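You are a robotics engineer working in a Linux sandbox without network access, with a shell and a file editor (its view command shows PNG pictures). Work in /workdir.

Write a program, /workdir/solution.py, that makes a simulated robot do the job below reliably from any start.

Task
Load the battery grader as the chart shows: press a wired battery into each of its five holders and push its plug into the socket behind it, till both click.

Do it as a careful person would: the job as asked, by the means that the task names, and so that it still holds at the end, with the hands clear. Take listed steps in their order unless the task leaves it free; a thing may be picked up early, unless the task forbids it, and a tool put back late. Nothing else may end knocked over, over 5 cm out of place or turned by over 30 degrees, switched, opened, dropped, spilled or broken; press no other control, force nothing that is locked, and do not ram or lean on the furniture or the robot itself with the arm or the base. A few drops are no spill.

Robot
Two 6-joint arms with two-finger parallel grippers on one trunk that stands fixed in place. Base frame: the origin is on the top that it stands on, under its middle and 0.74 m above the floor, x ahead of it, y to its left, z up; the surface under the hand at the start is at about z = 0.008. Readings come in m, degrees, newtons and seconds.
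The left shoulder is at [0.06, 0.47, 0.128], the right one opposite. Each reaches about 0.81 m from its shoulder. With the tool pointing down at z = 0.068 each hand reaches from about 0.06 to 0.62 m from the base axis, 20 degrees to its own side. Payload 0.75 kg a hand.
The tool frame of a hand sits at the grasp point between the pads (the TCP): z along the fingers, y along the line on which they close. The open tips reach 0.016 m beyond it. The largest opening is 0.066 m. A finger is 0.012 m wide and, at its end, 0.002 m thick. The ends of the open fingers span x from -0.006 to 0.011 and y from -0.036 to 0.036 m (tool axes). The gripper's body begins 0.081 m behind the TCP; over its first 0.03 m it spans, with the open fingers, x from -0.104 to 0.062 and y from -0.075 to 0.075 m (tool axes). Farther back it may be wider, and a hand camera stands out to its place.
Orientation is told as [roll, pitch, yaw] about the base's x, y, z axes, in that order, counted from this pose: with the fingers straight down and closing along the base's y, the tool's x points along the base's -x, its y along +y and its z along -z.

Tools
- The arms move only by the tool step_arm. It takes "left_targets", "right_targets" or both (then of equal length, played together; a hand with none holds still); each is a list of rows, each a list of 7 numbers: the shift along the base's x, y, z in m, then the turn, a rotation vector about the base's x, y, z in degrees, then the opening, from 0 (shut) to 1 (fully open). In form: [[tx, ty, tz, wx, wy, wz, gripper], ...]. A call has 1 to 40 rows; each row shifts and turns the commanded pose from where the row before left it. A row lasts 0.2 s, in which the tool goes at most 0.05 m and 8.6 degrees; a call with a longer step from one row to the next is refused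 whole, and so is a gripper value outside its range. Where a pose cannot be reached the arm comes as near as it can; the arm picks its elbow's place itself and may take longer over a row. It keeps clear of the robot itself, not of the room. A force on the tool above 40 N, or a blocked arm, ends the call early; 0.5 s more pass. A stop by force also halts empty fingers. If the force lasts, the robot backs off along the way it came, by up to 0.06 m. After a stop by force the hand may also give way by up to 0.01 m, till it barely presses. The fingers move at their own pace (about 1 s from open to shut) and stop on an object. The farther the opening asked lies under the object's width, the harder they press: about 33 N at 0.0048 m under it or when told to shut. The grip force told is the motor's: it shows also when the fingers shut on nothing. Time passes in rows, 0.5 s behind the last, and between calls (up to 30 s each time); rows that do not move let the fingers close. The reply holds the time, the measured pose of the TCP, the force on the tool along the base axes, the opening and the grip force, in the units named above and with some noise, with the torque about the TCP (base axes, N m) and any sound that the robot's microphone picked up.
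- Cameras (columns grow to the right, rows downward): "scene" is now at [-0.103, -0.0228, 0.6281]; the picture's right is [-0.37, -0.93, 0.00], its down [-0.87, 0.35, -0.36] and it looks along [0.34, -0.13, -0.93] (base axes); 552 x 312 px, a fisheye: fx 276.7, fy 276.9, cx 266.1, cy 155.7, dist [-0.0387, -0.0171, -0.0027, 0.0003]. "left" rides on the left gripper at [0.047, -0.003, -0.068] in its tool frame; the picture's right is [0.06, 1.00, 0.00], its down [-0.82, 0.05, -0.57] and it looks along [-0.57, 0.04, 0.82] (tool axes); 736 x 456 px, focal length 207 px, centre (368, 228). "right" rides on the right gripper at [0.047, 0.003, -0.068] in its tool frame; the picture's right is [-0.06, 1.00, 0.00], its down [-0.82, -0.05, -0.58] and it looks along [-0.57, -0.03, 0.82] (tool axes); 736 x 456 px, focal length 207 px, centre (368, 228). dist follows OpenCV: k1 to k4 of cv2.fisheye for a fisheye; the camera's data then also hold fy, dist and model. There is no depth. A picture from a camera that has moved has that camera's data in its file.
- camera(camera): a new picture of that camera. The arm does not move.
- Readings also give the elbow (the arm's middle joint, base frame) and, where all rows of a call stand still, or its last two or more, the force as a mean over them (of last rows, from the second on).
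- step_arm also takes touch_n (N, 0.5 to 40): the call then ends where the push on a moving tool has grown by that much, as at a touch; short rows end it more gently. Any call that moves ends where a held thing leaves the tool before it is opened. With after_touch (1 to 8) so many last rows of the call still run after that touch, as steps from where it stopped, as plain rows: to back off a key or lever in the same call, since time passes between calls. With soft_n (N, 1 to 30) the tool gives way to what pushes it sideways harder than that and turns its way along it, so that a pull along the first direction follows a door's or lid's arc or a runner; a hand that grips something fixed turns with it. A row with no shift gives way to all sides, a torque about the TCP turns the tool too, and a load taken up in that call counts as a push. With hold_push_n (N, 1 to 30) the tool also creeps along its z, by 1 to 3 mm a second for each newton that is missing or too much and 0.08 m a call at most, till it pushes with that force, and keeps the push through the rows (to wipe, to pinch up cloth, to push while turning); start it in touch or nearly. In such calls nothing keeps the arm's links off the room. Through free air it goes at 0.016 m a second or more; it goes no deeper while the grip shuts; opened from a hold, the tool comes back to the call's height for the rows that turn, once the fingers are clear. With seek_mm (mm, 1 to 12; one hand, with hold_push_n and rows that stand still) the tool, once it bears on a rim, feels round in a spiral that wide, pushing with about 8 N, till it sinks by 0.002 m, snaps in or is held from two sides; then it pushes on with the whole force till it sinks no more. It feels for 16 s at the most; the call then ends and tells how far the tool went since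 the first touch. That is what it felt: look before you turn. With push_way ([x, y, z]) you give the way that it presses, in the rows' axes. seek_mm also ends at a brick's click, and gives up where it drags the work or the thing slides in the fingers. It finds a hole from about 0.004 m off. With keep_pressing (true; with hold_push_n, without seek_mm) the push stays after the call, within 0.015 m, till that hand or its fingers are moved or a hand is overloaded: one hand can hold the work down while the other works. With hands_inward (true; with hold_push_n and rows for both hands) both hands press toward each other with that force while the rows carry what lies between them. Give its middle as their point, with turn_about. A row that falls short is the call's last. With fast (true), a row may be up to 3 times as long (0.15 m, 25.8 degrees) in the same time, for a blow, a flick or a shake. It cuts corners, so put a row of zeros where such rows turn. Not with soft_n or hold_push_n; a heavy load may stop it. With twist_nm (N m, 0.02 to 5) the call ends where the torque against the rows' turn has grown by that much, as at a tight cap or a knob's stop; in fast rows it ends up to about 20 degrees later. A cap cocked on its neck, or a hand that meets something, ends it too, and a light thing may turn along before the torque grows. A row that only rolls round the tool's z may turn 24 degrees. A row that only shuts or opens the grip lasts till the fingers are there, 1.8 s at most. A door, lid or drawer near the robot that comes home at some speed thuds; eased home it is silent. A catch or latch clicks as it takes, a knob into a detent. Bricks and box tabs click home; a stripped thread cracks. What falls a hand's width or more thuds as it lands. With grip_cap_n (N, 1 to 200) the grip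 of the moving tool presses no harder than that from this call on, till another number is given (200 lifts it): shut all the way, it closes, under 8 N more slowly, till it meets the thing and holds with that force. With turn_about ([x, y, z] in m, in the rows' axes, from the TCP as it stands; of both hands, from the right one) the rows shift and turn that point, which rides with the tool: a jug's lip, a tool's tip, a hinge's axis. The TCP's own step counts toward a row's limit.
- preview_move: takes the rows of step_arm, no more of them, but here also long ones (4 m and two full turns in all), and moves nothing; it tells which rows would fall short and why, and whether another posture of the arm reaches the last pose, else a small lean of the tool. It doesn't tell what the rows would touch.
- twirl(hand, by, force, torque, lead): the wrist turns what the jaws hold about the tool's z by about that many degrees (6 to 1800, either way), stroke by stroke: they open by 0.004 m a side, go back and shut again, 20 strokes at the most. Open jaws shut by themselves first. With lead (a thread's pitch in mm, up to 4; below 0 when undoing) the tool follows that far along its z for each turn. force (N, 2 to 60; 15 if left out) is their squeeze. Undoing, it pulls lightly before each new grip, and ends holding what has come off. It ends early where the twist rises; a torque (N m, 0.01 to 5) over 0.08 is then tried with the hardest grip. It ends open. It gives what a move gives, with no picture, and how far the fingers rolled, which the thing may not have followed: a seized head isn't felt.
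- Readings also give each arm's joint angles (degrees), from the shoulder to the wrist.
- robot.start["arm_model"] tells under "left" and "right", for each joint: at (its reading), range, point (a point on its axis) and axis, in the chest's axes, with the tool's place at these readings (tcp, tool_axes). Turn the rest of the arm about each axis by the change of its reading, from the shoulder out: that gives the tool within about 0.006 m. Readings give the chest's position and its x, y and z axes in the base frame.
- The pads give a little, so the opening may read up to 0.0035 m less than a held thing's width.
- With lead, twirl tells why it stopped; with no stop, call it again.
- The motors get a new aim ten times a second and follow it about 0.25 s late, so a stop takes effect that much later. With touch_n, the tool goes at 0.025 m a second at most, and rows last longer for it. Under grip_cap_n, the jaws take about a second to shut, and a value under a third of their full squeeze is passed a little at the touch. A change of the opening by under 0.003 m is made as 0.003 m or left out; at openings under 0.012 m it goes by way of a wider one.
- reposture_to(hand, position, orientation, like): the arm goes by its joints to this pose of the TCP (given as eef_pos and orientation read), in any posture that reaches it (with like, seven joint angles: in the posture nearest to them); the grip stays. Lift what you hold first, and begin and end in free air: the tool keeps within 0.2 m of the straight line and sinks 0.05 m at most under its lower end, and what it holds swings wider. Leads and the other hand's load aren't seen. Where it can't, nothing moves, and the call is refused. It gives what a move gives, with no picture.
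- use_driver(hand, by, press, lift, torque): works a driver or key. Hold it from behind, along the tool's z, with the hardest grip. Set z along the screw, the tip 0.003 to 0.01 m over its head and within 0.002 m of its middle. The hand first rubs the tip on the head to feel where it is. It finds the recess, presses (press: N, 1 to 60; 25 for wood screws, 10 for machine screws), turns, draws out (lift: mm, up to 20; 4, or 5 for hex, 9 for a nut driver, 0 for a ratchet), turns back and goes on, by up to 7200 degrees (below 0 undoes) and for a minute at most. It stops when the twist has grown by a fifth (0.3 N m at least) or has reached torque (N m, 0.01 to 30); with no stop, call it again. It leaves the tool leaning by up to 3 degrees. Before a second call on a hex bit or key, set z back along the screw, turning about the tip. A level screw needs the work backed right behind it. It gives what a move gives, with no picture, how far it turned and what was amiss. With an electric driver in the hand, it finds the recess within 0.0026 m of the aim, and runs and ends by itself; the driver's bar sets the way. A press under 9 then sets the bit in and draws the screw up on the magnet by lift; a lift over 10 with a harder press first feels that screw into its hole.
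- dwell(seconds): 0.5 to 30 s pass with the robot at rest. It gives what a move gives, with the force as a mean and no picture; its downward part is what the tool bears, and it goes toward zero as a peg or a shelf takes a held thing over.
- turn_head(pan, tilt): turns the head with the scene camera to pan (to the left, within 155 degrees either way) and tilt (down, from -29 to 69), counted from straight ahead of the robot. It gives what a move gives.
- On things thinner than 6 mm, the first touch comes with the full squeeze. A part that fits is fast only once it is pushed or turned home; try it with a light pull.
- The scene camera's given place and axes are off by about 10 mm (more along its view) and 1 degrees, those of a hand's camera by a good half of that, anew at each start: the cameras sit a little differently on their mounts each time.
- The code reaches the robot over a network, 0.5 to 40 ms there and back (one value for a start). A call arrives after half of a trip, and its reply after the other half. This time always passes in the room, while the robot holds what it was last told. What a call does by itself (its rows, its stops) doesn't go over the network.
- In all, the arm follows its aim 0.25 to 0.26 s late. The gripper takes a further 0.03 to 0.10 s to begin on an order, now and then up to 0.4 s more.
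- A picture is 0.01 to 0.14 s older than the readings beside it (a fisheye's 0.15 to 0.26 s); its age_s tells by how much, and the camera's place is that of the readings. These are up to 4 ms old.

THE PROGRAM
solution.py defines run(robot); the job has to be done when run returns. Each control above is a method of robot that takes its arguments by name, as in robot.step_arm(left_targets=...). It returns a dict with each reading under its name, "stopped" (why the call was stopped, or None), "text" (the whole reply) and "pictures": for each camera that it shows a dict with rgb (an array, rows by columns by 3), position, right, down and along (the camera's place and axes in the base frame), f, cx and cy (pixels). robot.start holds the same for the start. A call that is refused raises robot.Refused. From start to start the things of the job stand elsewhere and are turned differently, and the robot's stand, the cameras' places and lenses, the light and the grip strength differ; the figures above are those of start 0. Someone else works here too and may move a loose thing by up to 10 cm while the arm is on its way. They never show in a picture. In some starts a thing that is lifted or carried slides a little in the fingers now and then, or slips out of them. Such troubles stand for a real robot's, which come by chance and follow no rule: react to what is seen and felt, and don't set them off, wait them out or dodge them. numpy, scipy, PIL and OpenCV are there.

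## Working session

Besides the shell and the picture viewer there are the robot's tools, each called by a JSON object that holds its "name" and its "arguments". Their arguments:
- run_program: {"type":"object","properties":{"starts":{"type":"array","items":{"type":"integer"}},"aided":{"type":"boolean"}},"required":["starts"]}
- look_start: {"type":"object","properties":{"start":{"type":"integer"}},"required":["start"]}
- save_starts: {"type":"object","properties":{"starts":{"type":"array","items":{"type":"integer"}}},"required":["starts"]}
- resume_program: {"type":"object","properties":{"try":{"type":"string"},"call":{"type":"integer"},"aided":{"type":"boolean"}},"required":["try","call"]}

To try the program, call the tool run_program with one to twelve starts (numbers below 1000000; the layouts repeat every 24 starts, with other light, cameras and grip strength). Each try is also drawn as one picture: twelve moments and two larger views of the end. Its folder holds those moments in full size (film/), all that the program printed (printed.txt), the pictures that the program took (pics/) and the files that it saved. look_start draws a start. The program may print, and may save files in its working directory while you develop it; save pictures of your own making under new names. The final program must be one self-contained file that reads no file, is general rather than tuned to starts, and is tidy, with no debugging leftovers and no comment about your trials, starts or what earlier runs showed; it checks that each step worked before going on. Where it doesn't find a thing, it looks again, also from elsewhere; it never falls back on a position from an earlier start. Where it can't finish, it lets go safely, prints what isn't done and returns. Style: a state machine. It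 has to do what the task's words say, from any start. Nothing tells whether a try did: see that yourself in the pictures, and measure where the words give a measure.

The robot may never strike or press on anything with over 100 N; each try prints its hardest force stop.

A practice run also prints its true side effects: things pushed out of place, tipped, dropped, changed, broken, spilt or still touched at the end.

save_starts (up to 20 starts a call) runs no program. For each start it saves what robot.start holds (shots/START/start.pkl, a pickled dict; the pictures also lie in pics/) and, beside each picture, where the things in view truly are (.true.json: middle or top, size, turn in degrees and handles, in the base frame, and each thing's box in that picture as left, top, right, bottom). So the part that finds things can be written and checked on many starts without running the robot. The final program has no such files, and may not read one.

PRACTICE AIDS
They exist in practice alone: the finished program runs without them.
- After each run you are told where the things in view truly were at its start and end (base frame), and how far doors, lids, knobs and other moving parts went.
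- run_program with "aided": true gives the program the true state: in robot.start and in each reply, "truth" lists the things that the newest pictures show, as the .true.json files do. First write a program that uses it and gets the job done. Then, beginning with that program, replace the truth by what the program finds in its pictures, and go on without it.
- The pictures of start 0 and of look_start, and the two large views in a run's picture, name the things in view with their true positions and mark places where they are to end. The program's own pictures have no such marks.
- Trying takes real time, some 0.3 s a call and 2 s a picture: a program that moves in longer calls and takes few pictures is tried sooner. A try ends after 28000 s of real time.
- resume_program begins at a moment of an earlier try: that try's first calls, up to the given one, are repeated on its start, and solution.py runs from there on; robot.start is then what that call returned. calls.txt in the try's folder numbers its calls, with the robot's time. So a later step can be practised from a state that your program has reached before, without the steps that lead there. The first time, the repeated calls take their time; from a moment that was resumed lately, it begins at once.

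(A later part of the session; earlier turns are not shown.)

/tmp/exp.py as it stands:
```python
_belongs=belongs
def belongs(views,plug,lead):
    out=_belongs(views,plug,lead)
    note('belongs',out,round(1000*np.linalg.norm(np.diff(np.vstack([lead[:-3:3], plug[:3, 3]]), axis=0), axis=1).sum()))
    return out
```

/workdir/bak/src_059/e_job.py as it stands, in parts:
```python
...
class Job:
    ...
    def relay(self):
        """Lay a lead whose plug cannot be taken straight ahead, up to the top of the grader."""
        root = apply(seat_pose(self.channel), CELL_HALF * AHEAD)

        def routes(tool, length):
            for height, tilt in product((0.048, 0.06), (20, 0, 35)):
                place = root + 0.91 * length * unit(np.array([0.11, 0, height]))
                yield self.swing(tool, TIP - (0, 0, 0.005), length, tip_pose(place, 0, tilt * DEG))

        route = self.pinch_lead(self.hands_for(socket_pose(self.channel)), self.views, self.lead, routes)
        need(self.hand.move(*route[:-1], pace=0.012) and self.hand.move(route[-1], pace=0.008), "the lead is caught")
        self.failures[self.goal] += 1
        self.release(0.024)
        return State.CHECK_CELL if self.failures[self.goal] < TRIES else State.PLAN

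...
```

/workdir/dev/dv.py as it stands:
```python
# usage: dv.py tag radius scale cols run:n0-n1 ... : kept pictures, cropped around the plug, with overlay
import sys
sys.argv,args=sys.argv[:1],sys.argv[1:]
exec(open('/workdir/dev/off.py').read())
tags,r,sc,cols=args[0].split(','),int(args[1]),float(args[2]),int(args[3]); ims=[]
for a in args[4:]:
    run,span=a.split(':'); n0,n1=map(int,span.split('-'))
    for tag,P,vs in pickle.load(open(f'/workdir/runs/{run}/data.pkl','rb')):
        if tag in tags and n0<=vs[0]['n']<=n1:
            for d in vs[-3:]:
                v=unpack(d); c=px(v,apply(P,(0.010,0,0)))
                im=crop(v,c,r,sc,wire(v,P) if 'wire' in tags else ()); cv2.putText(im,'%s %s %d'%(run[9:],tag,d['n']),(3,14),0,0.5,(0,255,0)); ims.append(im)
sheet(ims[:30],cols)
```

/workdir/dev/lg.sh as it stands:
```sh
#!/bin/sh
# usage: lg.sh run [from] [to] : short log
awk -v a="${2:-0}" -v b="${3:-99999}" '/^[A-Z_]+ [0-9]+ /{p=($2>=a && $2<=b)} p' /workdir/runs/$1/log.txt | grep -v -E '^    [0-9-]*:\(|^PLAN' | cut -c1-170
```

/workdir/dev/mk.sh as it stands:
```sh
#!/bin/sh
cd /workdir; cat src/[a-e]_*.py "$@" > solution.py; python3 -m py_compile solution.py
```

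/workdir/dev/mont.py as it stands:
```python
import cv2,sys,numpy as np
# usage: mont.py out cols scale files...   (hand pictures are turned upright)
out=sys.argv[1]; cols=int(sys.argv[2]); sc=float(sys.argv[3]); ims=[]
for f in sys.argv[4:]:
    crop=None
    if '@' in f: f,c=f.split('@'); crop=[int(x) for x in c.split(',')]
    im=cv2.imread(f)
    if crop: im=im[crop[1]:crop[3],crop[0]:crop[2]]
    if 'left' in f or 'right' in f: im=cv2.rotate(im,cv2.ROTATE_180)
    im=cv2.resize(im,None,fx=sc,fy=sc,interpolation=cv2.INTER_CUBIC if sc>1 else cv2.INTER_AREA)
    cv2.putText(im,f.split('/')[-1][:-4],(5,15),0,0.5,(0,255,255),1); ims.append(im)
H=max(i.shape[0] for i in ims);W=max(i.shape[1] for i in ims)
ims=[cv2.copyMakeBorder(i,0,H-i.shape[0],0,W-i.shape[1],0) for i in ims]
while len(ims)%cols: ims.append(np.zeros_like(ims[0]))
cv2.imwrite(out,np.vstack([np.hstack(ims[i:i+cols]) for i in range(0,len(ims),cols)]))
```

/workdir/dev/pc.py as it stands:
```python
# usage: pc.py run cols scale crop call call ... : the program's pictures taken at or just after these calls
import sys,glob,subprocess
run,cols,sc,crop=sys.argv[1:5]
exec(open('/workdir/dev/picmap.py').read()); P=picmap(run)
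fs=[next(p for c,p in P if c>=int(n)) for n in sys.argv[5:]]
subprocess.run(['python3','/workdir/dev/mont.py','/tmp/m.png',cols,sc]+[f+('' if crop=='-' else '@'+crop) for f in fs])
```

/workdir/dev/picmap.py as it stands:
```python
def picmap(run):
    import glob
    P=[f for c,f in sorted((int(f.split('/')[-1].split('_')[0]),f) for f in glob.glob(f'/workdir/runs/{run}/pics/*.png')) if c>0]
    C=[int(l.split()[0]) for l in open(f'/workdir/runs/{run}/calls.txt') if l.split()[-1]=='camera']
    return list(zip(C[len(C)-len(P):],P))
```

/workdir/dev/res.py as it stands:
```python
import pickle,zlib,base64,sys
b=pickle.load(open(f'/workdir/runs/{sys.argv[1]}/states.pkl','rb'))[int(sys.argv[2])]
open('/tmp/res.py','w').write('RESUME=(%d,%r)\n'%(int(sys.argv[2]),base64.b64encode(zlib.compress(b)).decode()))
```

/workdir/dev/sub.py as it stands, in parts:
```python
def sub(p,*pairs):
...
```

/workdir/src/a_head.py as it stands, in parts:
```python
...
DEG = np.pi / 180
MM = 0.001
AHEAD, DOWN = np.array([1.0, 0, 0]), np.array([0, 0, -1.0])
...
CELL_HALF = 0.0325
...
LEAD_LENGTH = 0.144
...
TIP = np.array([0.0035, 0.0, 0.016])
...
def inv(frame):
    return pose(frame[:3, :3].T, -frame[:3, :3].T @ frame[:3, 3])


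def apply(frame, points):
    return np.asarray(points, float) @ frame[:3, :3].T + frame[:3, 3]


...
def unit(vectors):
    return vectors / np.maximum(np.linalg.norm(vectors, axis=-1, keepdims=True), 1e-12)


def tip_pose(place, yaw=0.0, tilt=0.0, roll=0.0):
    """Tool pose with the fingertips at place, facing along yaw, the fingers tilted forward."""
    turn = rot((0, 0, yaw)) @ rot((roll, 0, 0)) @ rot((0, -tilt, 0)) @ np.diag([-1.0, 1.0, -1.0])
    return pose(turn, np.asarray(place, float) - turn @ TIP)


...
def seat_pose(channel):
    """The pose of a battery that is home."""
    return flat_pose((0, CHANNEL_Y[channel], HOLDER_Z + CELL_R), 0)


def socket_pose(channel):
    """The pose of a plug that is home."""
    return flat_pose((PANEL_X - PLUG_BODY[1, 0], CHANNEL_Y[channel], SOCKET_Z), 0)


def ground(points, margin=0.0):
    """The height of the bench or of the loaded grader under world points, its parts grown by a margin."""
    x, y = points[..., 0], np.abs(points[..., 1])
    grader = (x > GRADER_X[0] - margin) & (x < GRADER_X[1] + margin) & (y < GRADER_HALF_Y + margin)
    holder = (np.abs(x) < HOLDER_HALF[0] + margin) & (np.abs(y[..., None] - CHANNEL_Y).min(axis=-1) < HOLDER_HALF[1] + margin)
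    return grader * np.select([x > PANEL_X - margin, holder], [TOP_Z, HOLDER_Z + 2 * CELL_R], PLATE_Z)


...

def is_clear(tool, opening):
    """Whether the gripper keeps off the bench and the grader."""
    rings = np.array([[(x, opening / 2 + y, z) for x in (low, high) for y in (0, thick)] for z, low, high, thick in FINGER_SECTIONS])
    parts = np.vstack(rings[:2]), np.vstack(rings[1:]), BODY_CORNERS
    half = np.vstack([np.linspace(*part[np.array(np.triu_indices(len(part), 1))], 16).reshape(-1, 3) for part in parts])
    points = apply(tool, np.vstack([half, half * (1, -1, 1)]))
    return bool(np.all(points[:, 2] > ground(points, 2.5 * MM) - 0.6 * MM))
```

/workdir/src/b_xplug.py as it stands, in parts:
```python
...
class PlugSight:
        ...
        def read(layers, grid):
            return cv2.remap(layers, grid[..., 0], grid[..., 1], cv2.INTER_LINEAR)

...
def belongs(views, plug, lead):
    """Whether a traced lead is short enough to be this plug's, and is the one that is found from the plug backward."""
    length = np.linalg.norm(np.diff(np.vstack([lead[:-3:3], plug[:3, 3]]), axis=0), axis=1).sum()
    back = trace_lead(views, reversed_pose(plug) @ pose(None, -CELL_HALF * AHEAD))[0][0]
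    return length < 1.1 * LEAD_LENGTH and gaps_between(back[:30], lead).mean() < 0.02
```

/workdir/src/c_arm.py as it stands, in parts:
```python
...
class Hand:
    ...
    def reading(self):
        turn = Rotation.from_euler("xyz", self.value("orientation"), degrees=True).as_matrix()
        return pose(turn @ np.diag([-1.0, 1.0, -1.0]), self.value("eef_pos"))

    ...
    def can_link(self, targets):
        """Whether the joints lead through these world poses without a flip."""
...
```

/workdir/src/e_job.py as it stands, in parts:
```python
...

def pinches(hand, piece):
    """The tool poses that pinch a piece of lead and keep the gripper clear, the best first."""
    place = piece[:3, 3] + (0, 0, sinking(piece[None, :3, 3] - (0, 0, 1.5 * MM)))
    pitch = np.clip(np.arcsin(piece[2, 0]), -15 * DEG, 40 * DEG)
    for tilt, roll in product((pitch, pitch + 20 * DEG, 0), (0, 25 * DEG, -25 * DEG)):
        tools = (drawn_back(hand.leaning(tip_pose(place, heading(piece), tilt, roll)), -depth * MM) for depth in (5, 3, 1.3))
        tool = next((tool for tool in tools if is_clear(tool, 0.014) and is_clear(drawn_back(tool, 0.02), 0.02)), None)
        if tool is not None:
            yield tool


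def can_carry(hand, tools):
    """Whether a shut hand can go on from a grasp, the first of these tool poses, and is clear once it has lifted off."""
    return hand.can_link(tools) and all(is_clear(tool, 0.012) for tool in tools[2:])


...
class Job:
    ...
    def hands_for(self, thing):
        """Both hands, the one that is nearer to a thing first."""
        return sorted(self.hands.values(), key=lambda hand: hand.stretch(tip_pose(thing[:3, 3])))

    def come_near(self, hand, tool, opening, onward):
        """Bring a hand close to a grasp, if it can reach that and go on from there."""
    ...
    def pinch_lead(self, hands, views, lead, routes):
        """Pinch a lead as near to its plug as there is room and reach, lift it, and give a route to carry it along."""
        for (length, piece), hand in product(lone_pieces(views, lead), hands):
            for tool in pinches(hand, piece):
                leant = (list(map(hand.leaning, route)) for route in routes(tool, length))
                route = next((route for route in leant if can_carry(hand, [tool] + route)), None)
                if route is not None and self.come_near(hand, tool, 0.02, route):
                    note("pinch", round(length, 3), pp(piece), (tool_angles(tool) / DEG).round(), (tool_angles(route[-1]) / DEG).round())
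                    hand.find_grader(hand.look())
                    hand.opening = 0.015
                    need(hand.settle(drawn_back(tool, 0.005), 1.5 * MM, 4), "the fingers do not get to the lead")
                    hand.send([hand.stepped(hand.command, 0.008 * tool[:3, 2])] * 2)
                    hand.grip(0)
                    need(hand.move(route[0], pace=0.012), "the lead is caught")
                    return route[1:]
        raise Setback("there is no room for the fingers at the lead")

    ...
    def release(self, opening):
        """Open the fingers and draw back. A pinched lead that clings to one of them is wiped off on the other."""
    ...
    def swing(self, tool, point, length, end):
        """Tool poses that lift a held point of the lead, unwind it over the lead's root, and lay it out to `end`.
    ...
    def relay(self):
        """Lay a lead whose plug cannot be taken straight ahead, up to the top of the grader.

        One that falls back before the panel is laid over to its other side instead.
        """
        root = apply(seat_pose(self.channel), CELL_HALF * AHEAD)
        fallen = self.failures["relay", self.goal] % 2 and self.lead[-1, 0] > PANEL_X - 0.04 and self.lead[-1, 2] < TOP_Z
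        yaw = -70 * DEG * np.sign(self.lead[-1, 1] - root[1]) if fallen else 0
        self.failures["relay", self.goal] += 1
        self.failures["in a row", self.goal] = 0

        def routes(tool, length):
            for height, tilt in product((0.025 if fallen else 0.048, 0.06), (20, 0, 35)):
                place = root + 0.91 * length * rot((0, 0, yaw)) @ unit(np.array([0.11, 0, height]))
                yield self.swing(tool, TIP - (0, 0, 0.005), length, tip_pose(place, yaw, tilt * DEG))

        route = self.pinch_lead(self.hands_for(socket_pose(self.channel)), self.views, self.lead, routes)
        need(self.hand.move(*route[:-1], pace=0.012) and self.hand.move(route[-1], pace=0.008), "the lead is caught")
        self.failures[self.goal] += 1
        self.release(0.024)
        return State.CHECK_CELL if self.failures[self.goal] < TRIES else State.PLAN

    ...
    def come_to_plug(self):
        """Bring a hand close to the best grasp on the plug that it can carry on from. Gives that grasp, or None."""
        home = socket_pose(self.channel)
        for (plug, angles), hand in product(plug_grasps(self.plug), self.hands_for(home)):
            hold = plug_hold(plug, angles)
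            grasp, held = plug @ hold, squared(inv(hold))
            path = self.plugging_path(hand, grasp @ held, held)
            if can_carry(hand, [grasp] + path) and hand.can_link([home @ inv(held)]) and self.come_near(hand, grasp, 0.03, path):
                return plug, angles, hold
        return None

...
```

```bash
cd /workdir; cat > /tmp/ed.py <<'EOF'
exec(open('/workdir/dev/sub.py').read())
sub('/workdir/src/e_job.py',
(('''        """Lay a lead whose plug cannot be taken straight ahead''','''        route = self.pinch_lead(self.hands_for(socket'''),
'''        """Lay a lead whose plug cannot be taken straight ahead, up to the top of the grader."""
        root = apply(seat_pose(self.channel), CELL_HALF * AHEAD)
        self.failures["in a row", self.goal] = 0

        def routes(tool, length):
            for height, tilt in product((0.048, 0.06), (20, 0, 35)):
                place = root + 0.91 * length * unit(np.array([0.11, 0, height]))
                yield self.swing(tool, TIP - (0, 0, 0.005), length, tip_pose(place, 0, tilt * DEG))

'''),
('''            if can_carry(hand, [grasp] + path) and hand.can_link([home @ inv(held)]) and self.come_near(hand, grasp, 0.03, path):
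''','''            if (is_clear(grasp, 0.021, self.plugged) and can_carry(hand, [grasp] + path) and hand.can_link([home @ inv(held)])
                    and self.come_near(hand, grasp, 0.03, path)):
'''),
('''def pinches(hand, piece):''','''def pinches(hand, piece, plugged):'''),
('''if is_clear(tool, 0.014) and''','''if is_clear(tool, 0.014, plugged) and'''),
('''in pinches(hand, piece):''','''in pinches(hand, piece, self.plugged):'''))
sub('/workdir/src/a_head.py',
('''def is_clear(tool, opening):
    """Whether the gripper keeps off the bench and the grader."""''','''def is_clear(tool, opening, plugged=()):
    """Whether the gripper keeps off the bench, the grader and the plugs of these channels."""'''),
('''    return bool(np.all(points[:, 2] > ground(points, 2.5 * MM) - 0.6 * MM))''',
'''    on_plug = any(np.all(np.abs(apply(inv(socket_pose(channel)), points) - (0.007, 0, -0.01)) < (0.012, 0.008, 0.016), axis=1).any()
                  for channel in plugged)
    return not on_plug and bool(np.all(points[:, 2] > ground(points, 2.5 * MM) - 0.6 * MM))'''))
sub('/workdir/src/b_xplug.py',
('is short enough to be this plug\'s, and','has the right length for this plug, and'),
('length < 1.1 * LEAD_LENGTH and','abs(length - LEAD_LENGTH) < 0.013 and'))
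EOF
python3 /tmp/ed.py; sed -n '/def relay/,/def roll_cell/p' src/e_job.py; python3 dev/res.py 061_start36 688; cat > /tmp/e1.py <<'EOF'
def STOP(job,state):
    if job.robot.n==688:
        job.failures[4]=1
        for c in range(4): job.failures[c]=9
    return 4 in job.plugged or job.goal not in (4,'battery')
EOF
dev/mk.sh dev/x_dev.py dev/drv.py /tmp/res.py /tmp/exp.py /tmp/e1.py
```

```text
    def relay(self):
        """Lay a lead whose plug cannot be taken straight ahead, up to the top of the grader."""
        root = apply(seat_pose(self.channel), CELL_HALF * AHEAD)
        self.failures["in a row", self.goal] = 0

        def routes(tool, length):
            for height, tilt in product((0.048, 0.06), (20, 0, 35)):
                place = root + 0.91 * length * unit(np.array([0.11, 0, height]))
                yield self.swing(tool, TIP - (0, 0, 0.005), length, tip_pose(place, 0, tilt * DEG))

        route = self.pinch_lead(self.hands_for(socket_pose(self.channel)), self.views, self.lead, routes)
        need(self.hand.move(*route[:-1], pace=0.012) and self.hand.move(route[-1], pace=0.008), "the lead is caught")
        self.failures[self.goal] += 1
        self.release(0.024)
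        return State.CHECK_CELL if self.failures[self.goal] < TRIES else State.PLAN

    def roll_cell(self):
```

{"name": "resume_program", "arguments": {"try": "061_start36", "call": 688}}

```text
start 36: the program ran to its end; ended at 1932 s after 608 calls; force stops 0; side effects: none; picture: runs/064_start36/film.png
truly, at the start (base frame, m): red battery lead middle [0.242, 0.384, 0.003]; wired battery middle [0.15, 0.343, 0.009], turned -70.0 degrees; white lead plug middle [0.319, 0.404, 0.004], turned -70.0 degrees; red battery lead middle [0.366, 0.316, 0.003]; wired battery middle [0.266, 0.325, 0.009], turned -90.0 degrees; white lead plug middle [0.446, 0.325, 0.004], turned -90.0 degrees; red battery lead middle [0.417, 0.21, 0.003]; wired battery middle [0.318, 0.196, 0.009], turned -86.0 degrees; white lead plug middle [0.497, 0.207, 0.004], turned -86.0 degrees; red battery lead middle [0.286, -0.234, 0.004]; wired battery middle [0.274, -0.221, 0.01], turned 45.0 degrees; white lead plug middle [0.356, -0.257, 0.004], turned -63.0 degrees; red battery lead middle [0.294, -0.392, 0.003]; wired battery middle [0.205, -0.438, 0.009], turned -68.0 degrees; white lead plug middle [0.371, -0.371, 0.004], turned -68.0 degrees; loading chart middle [0.66, -0.033, 0.133], turned -90.0 degrees
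truly, at the end (base frame, m): red battery lead middle [0.423, 0.11, 0.039]; wired battery middle [0.33, 0.102, 0.021], turned -90.0 degrees; white lead plug middle [0.486, 0.11, 0.086], turned -97.0 degrees; red battery lead middle [0.422, 0.026, 0.041]; wired battery middle [0.329, 0.036, 0.021], turned -90.0 degrees; white lead plug middle [0.49, 0.034, 0.082], turned -91.0 degrees; red battery lead middle [0.424, -0.018, 0.041]; wired battery middle [0.331, -0.03, 0.021], turned -90.0 degrees; white lead plug middle [0.491, -0.018, 0.083], turned -83.0 degrees; red battery lead middle [0.423, -0.154, 0.048]; wired battery middle [0.332, -0.162, 0.021], turned 90.0 degrees; white lead plug middle [0.47, -0.13, 0.067], turned 20.0 degrees; red battery lead middle [0.423, -0.084, 0.04]; wired battery middle [0.33, -0.096, 0.021], turned -90.0 degrees; white lead plug middle [0.489, -0.091, 0.084], turned -89.0 degrees; loading chart middle [0.66, -0.033, 0.133], turned -90.0 degrees
SETBACK 1208 4 PICK_PLUG: the fingers do not have it by its sides
SETBACK 1292 4 PICK_PLUG: the plug is no longer where it was
seated [0, 1, 2, 3, 4] plugged set()
```

```bash
cd /workdir; dev/lg.sh 064_start36 | grep -v -E "seat|CHECK_CELL|FIND_PLUG|lead [369]|belongs True|^PICK_PLUG [0-9]" | cut -c1-110; python3 dev/dv.py plug 45 2.5 8 064_start36:688-1300
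```

```text
SURVEY 688 right 4
INSPECT 691 right 4
    cell [  76.7 -143.7   25.8] [-13.1 -19.5  -0.8] [ 0.64 -0.17]
    lead 5 0.2 0 [ 0.098 -0.     0.012]
CHOOSE 706 right 4
    chose [  76.7 -143.7   25.8] [-13.1 -19.5  -0.8] [ 0.098 -0.     0.012] -> 4 []
PICK_CELL 706 right 4
CARRY_CELL 718 right 4
PRESS_CELL 721 right 4
    held cell [4.3 0.  1.5] [-0.6 -2.4  0. ] [37, 24, 38]
    held cell [-0.1  0.   0.1] [0.  0.4 0. ] [37, 38, 32]
   [741] ['heard: snap']
    plug 3 [  42.2 -128.9   23.4] [127.6 -11.2  87.7] 3
    plug 6 [  36.9 -145.2   15.8] [-170.5  -11.   -74. ] 19
    lead 12 0.14 0 [ 0.118 -0.005 -0.012]
    lead 15 0.14 0 [0.05  0.    0.006]
    plug 15 [ 100.9 -138.7   12.4] [-61.3 -11.  -57.9] 134
RELAY 798 right 4
    pinch 0.058 [  87.9 -136.1   14.2] [-16.3  26.4  -0. ] [-16. -15.  25.] [-0. 20.  0.]
    clings [0. 0.]
    plug 6 [  45.2 -129.2   18.2] [ 128.7   -6.1 -109.2] 11
    lead 12 0.21 0 [ 0.034  0.001 -0.009]
    plug 12 [  41.  -128.9   18.9] [126.9  -3.1 -16. ] 18
    lead 15 0.08 0 [ 0.092 -0.    -0.014]
    lead 18 0.09 0 [ 0.093 -0.    -0.015]
    lead 21 0.08 0 [ 0.091  0.    -0.014]
    plug 21 [  91.4 -132.5   13.2] [-38.4 -14.9 -83.3] 135
RELAY 886 right 4
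    pinch 0.121 [  89.1 -120.7   27.8] [-179.3    3.7    0. ] [-179.   -4.    0.] [-0. 20.  0.]
    clings [0. 0.]
    plug 3 [ 141.5 -134.8   64.8] [ 87.6  -1.2 -66.3] 52
    plug 6 [ 137.3 -127.    62.6] [91.4 -2.4  0.3] 37
    plug 9 [ 123.1 -128.    51. ] [173.7  12.2  71.6] 53
RELAY 936 right 4
    pinch 0.121 [ 131.1 -139.5   70.4] [49.  11.8  0. ] [ 49. -12.   0.] [-0. 20.  0.]
    clings [0.7937 0.    ]
    clings [0. 0.]
    plug 3 [ 143.  -121.    65.5] [84.4  1.9 30.1] 1
    plug 6 [ 132.5 -116.8   62.5] [ 145.8   19.5 -172.8] 41
    plug 9 [ 137.5 -109.7   61.9] [92.2 -0.5  1.5] 12
RELAY 989 right 4
    pinch 0.12 [ 130.4 -129.5   73.4] [ 28.  -17.5  -0. ] [28. 18.  0.] [-0. 20.  0.]
    clings [0.8245 0.    ]
    clings [0. 0.]
    plug 3 [ 133.8 -119.6   72.5] [34.4 31.5 23.8] 17
    plug 6 [ 133.9 -123.    74.6] [ 3.1 35.9  2.7] 17
    plug 9 [ 142.  -126.    70.3] [ 97.6 -13.6 -36.7] 18
RELAY 1044 right 4
    pinch 0.12 [ 125.2 -127.3   71.3] [ 23.4 -32.4   0. ] [23. 32.  0.] [-0. 20.  0.]
    clings [0. 0.]
    plug 3 [ 143.4 -125.8   63.7] [87.4 -0.5 20.8] 22
    plug 6 [ 132.2 -118.5   63.9] [130.4  29.4  86.5] 67
ROLL_CELL 1086 right 4
    plug 3 [ 125.7 -118.    74. ] [ 5.  26.4  6.1] 13
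    plug 6 [ 134.  -116.2   77.7] [-16.6  38.8 -10.6] 11
    plug 9 [ 133.1 -123.8   79.4] [17.6 38.4 18.3] 10
RELAY 1144 right 4
    pinch 0.12 [ 127.2 -116.6   78.4] [10.1 13.9  0. ] [ 10. -11.   1.] [-0. 20.  0.]
    clings [0. 0.]
    plug 3 [ 145. -126.   64.] [93.2 -0.1 29.9] 4
    plug 6 [ 137.7 -113.1   62.9] [110.4  -0.4  -1.9] 72
    pregrasp [ 133.3 -113.2   67.4] [110.3   9.7 -10. ] 20
    pregrasp [ 132.8 -111.5   70.5] [111.   14.  -17.4] 14
    pregrasp [ 134.  -109.7   72.6] [115.2  14.9 -20.3] 15
    pregrasp [ 134.1 -109.3   72.2] [116.9  13.7 -22. ] 14
PICK_PLUG: the fingers do not have it by its sides
    right tip [ 126.8 -102.9   64.1] rot [  4.2 -30.4 123.3] F [-7.8 -5.7  7.2] w 0.0073 g 32.9 n 1208
    plug 3 [ 131.9 -116.2   74.2] [ 3.6 33.4  5.5] -14
    plug 6 [ 134.1 -113.7   76. ] [16.5 35.8 23.2] -5
    plug 9 [ 132.7 -113.8   78.6] [10.4 39.1  7.5] 4
RELAY 1248 right 4
    pinch 0.12 [ 126.8 -116.1   76.4] [16.7 -7.5  0. ] [17.  7.  0.] [-0. 20.  0.]
    clings [0.7887 0.    ]
    clings [0. 0.]
    plug 3 [ 140.2 -112.1   65.6] [79.1  3.3  3.6] 68
    pregrasp [ 140.1 -110.6   66. ] [82.  -5.2 -3.1] 18
    pregrasp [ 138.1 -110.6   65.7] [83.5 -2.6 -5.7] 6
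PICK_PLUG: the plug is no longer where it was
    right tip [ 139.  -105.6   67.3] rot [ 22.4 -32.2  79.6] F [1.4 0.7 0.7] w 0.0219 g 0.0 n 1292
```

```bash
cd /workdir; python3 dev/res.py 059_start36 284; sed -i 's/^RESUME=(284/RESUME=(282/' /tmp/res.py; cat > /tmp/e1.py <<'EOF'
def STOP(job,state):
    if job.robot.n==282:
        h=job.hand; h.reply=job.robot.start; h.command=h.reading(); h.opening=0
        job.release(0.024)
    return 4 in job.plugged
EOF
dev/mk.sh dev/x_dev.py dev/drv.py /tmp/res.py /tmp/exp.py /tmp/e1.py
```

```text
(no output)
```

{"name": "resume_program", "arguments": {"try": "059_start36", "call": 282}}

```text
start 36: the program ran to its end; ended at 543 s after 228 calls; force stops 0; side effects: none; picture: runs/065_start36/film.png
truly, at the start (base frame, m): red battery lead middle [0.242, 0.384, 0.003]; wired battery middle [0.15, 0.343, 0.009], turned -70.0 degrees; white lead plug middle [0.319, 0.404, 0.004], turned -70.0 degrees; red battery lead middle [0.366, 0.316, 0.003]; wired battery middle [0.266, 0.325, 0.009], turned -90.0 degrees; white lead plug middle [0.446, 0.325, 0.004], turned -90.0 degrees; red battery lead middle [0.417, 0.21, 0.003]; wired battery middle [0.318, 0.196, 0.009], turned -86.0 degrees; white lead plug middle [0.497, 0.207, 0.004], turned -86.0 degrees; red battery lead middle [0.286, -0.234, 0.004]; wired battery middle [0.274, -0.221, 0.01], turned 45.0 degrees; white lead plug middle [0.356, -0.257, 0.004], turned -63.0 degrees; red battery lead middle [0.294, -0.392, 0.003]; wired battery middle [0.205, -0.438, 0.009], turned -68.0 degrees; white lead plug middle [0.371, -0.371, 0.004], turned -68.0 degrees; loading chart middle [0.66, -0.033, 0.133], turned -90.0 degrees
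truly, at the end (base frame, m): red battery lead middle [0.423, 0.11, 0.039]; wired battery middle [0.33, 0.102, 0.021], turned -90.0 degrees; white lead plug middle [0.486, 0.11, 0.086], turned -97.0 degrees; red battery lead middle [0.422, 0.026, 0.041]; wired battery middle [0.329, 0.036, 0.021], turned -90.0 degrees; white lead plug middle [0.49, 0.034, 0.082], turned -91.0 degrees; red battery lead middle [0.424, -0.018, 0.041]; wired battery middle [0.331, -0.03, 0.021], turned -90.0 degrees; white lead plug middle [0.491, -0.018, 0.083], turned -83.0 degrees; red battery lead middle [0.398, -0.168, 0.027]; wired battery middle [0.332, -0.162, 0.021], turned 90.0 degrees; white lead plug middle [0.45, -0.162, 0.034], turned -90.0 degrees; red battery lead middle [0.424, -0.085, 0.041]; wired battery middle [0.33, -0.096, 0.021], turned -90.0 degrees; loading chart middle [0.66, -0.033, 0.133], turned -90.0 degrees
seated [0, 1, 2, 3, 4] plugged {4}
```

```bash
cd /workdir; dev/lg.sh 065_start36 | grep -v -E "seat|CHECK_CELL|FIND_PLUG|lead [369]|belongs True|^PICK_PLUG [0-9]|held|touch" | cut -c1-110
```

```text
SURVEY 282 right 4
    clings [0.6487 0.    ]
    clings [0.7772 0.    ]
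    clings [0.8208 0.    ]
    clings [0. 0.]
INSPECT 298 right 4
    cell [  24.4 -263.9    8.1] [36.3 -0.7 -0. ] [ 0.61 -0.73]
    lead 5 0.4 0 [ 0.111 -0.095 -0.009]
CHOOSE 313 right 4
    chose [  24.4 -263.9    8.1] [36.3 -0.7 -0. ] [ 0.111 -0.095 -0.009] -> 4 []
PICK_CELL 313 right 4
CARRY_CELL 327 right 4
PRESS_CELL 330 right 4
   [345] ['heard: snap']
    plug 3 [  79.5 -246.5    4.9] [-31.6  -6.5  65. ] 134
RELAY 365 right 4
    pinch 0.12 [  69.1 -237.8    7.5] [-49.9  19.6  -0. ] [-50. -15.   0.] [-0. 20.  0.]
    clings [0.8843 0.    ]
    clings [0.8605 0.    ]
    clings [0.8945 0.    ]
    clings [0. 0.]
    plug 3 [ 146.  -134.9   66.8] [ 31.6 -12.9  49.2] 171
ROLL_CELL 406 right 4
    plug 3 [ 147.7 -114.8   64.7] [24.1 -0.1  7.2] 96
    pregrasp [ 147.9 -115.    65.1] [25.2  0.9  6.5] 40
    pregrasp [ 146.8 -115.2   65.1] [21.6  6.3  7.3] 30
    width 0.0109 [ 0. 30.  0.] [10.1 -1.2  0.2]
CARRY_PLUG 462 right 4
TOUCH_PANEL 466 right 4
PUSH_PLUG 482 right 4
   [506] ['heard: snap']
```

```bash
cd /workdir; grep -n camera runs/065_start36/calls.txt | awk '$1+0>366 && $1+0<392 {print $1}' | tr '\n' ' '; python3 dev/pc.py 065_start36 3 2 220,170,520,370 367 378 381 383 386
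```

```text
370:370 381:381 383:383 385:385 389:389 
```

View /tmp/m.png

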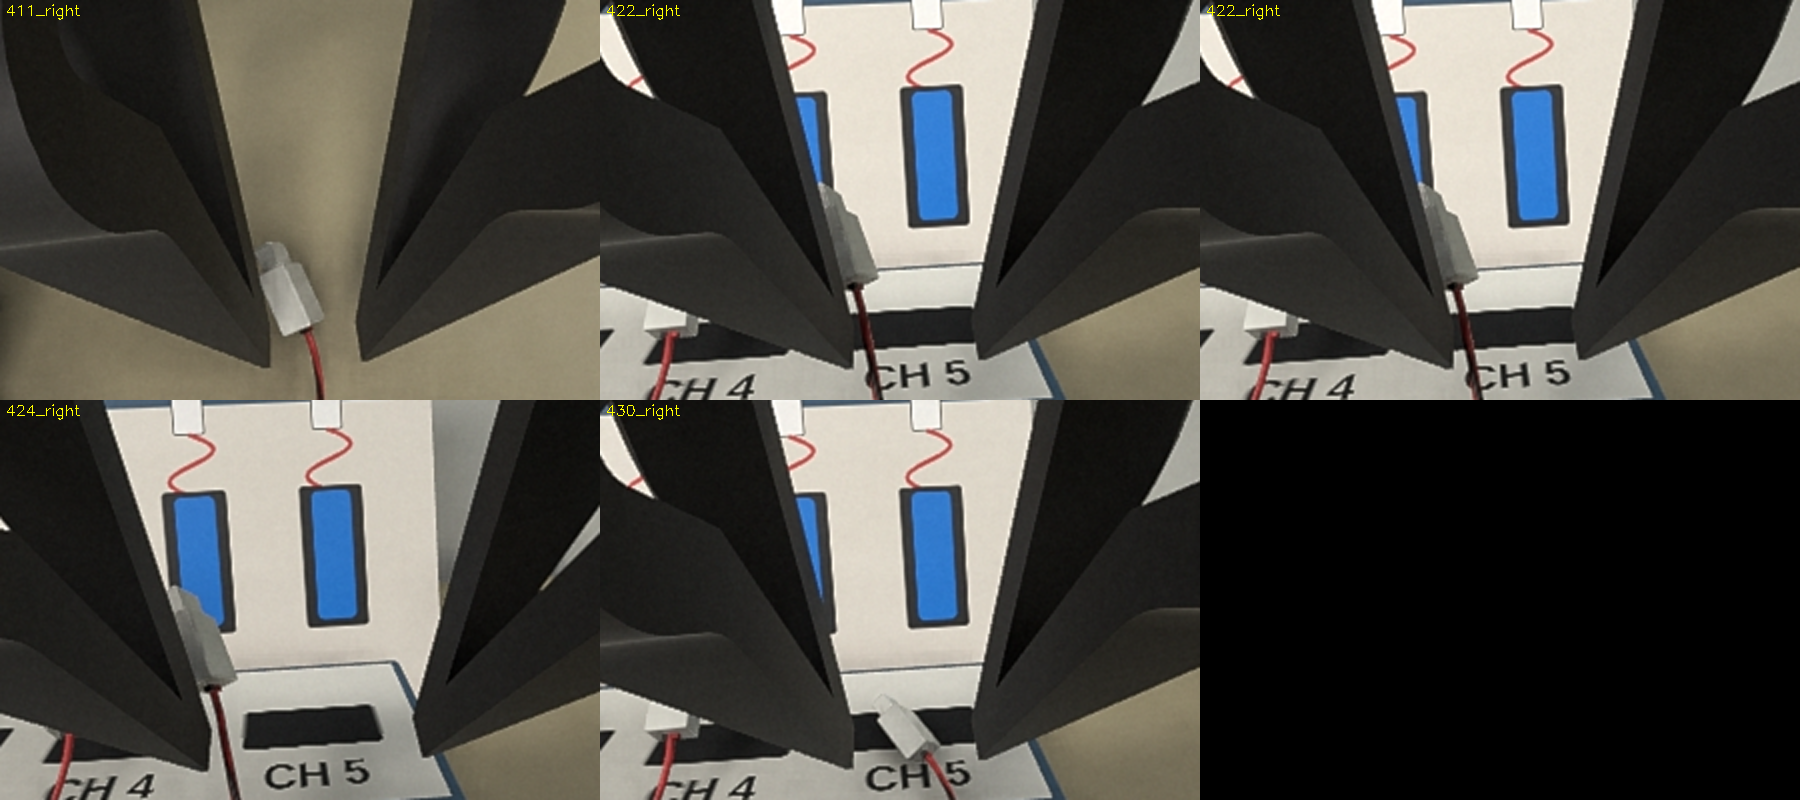

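```bash
cd /workdir; dev/mk.sh dev/x_dev.py dev/drv.py /tmp/exp.py; cp -r src bak/src_066
```

```text
(no output)
```

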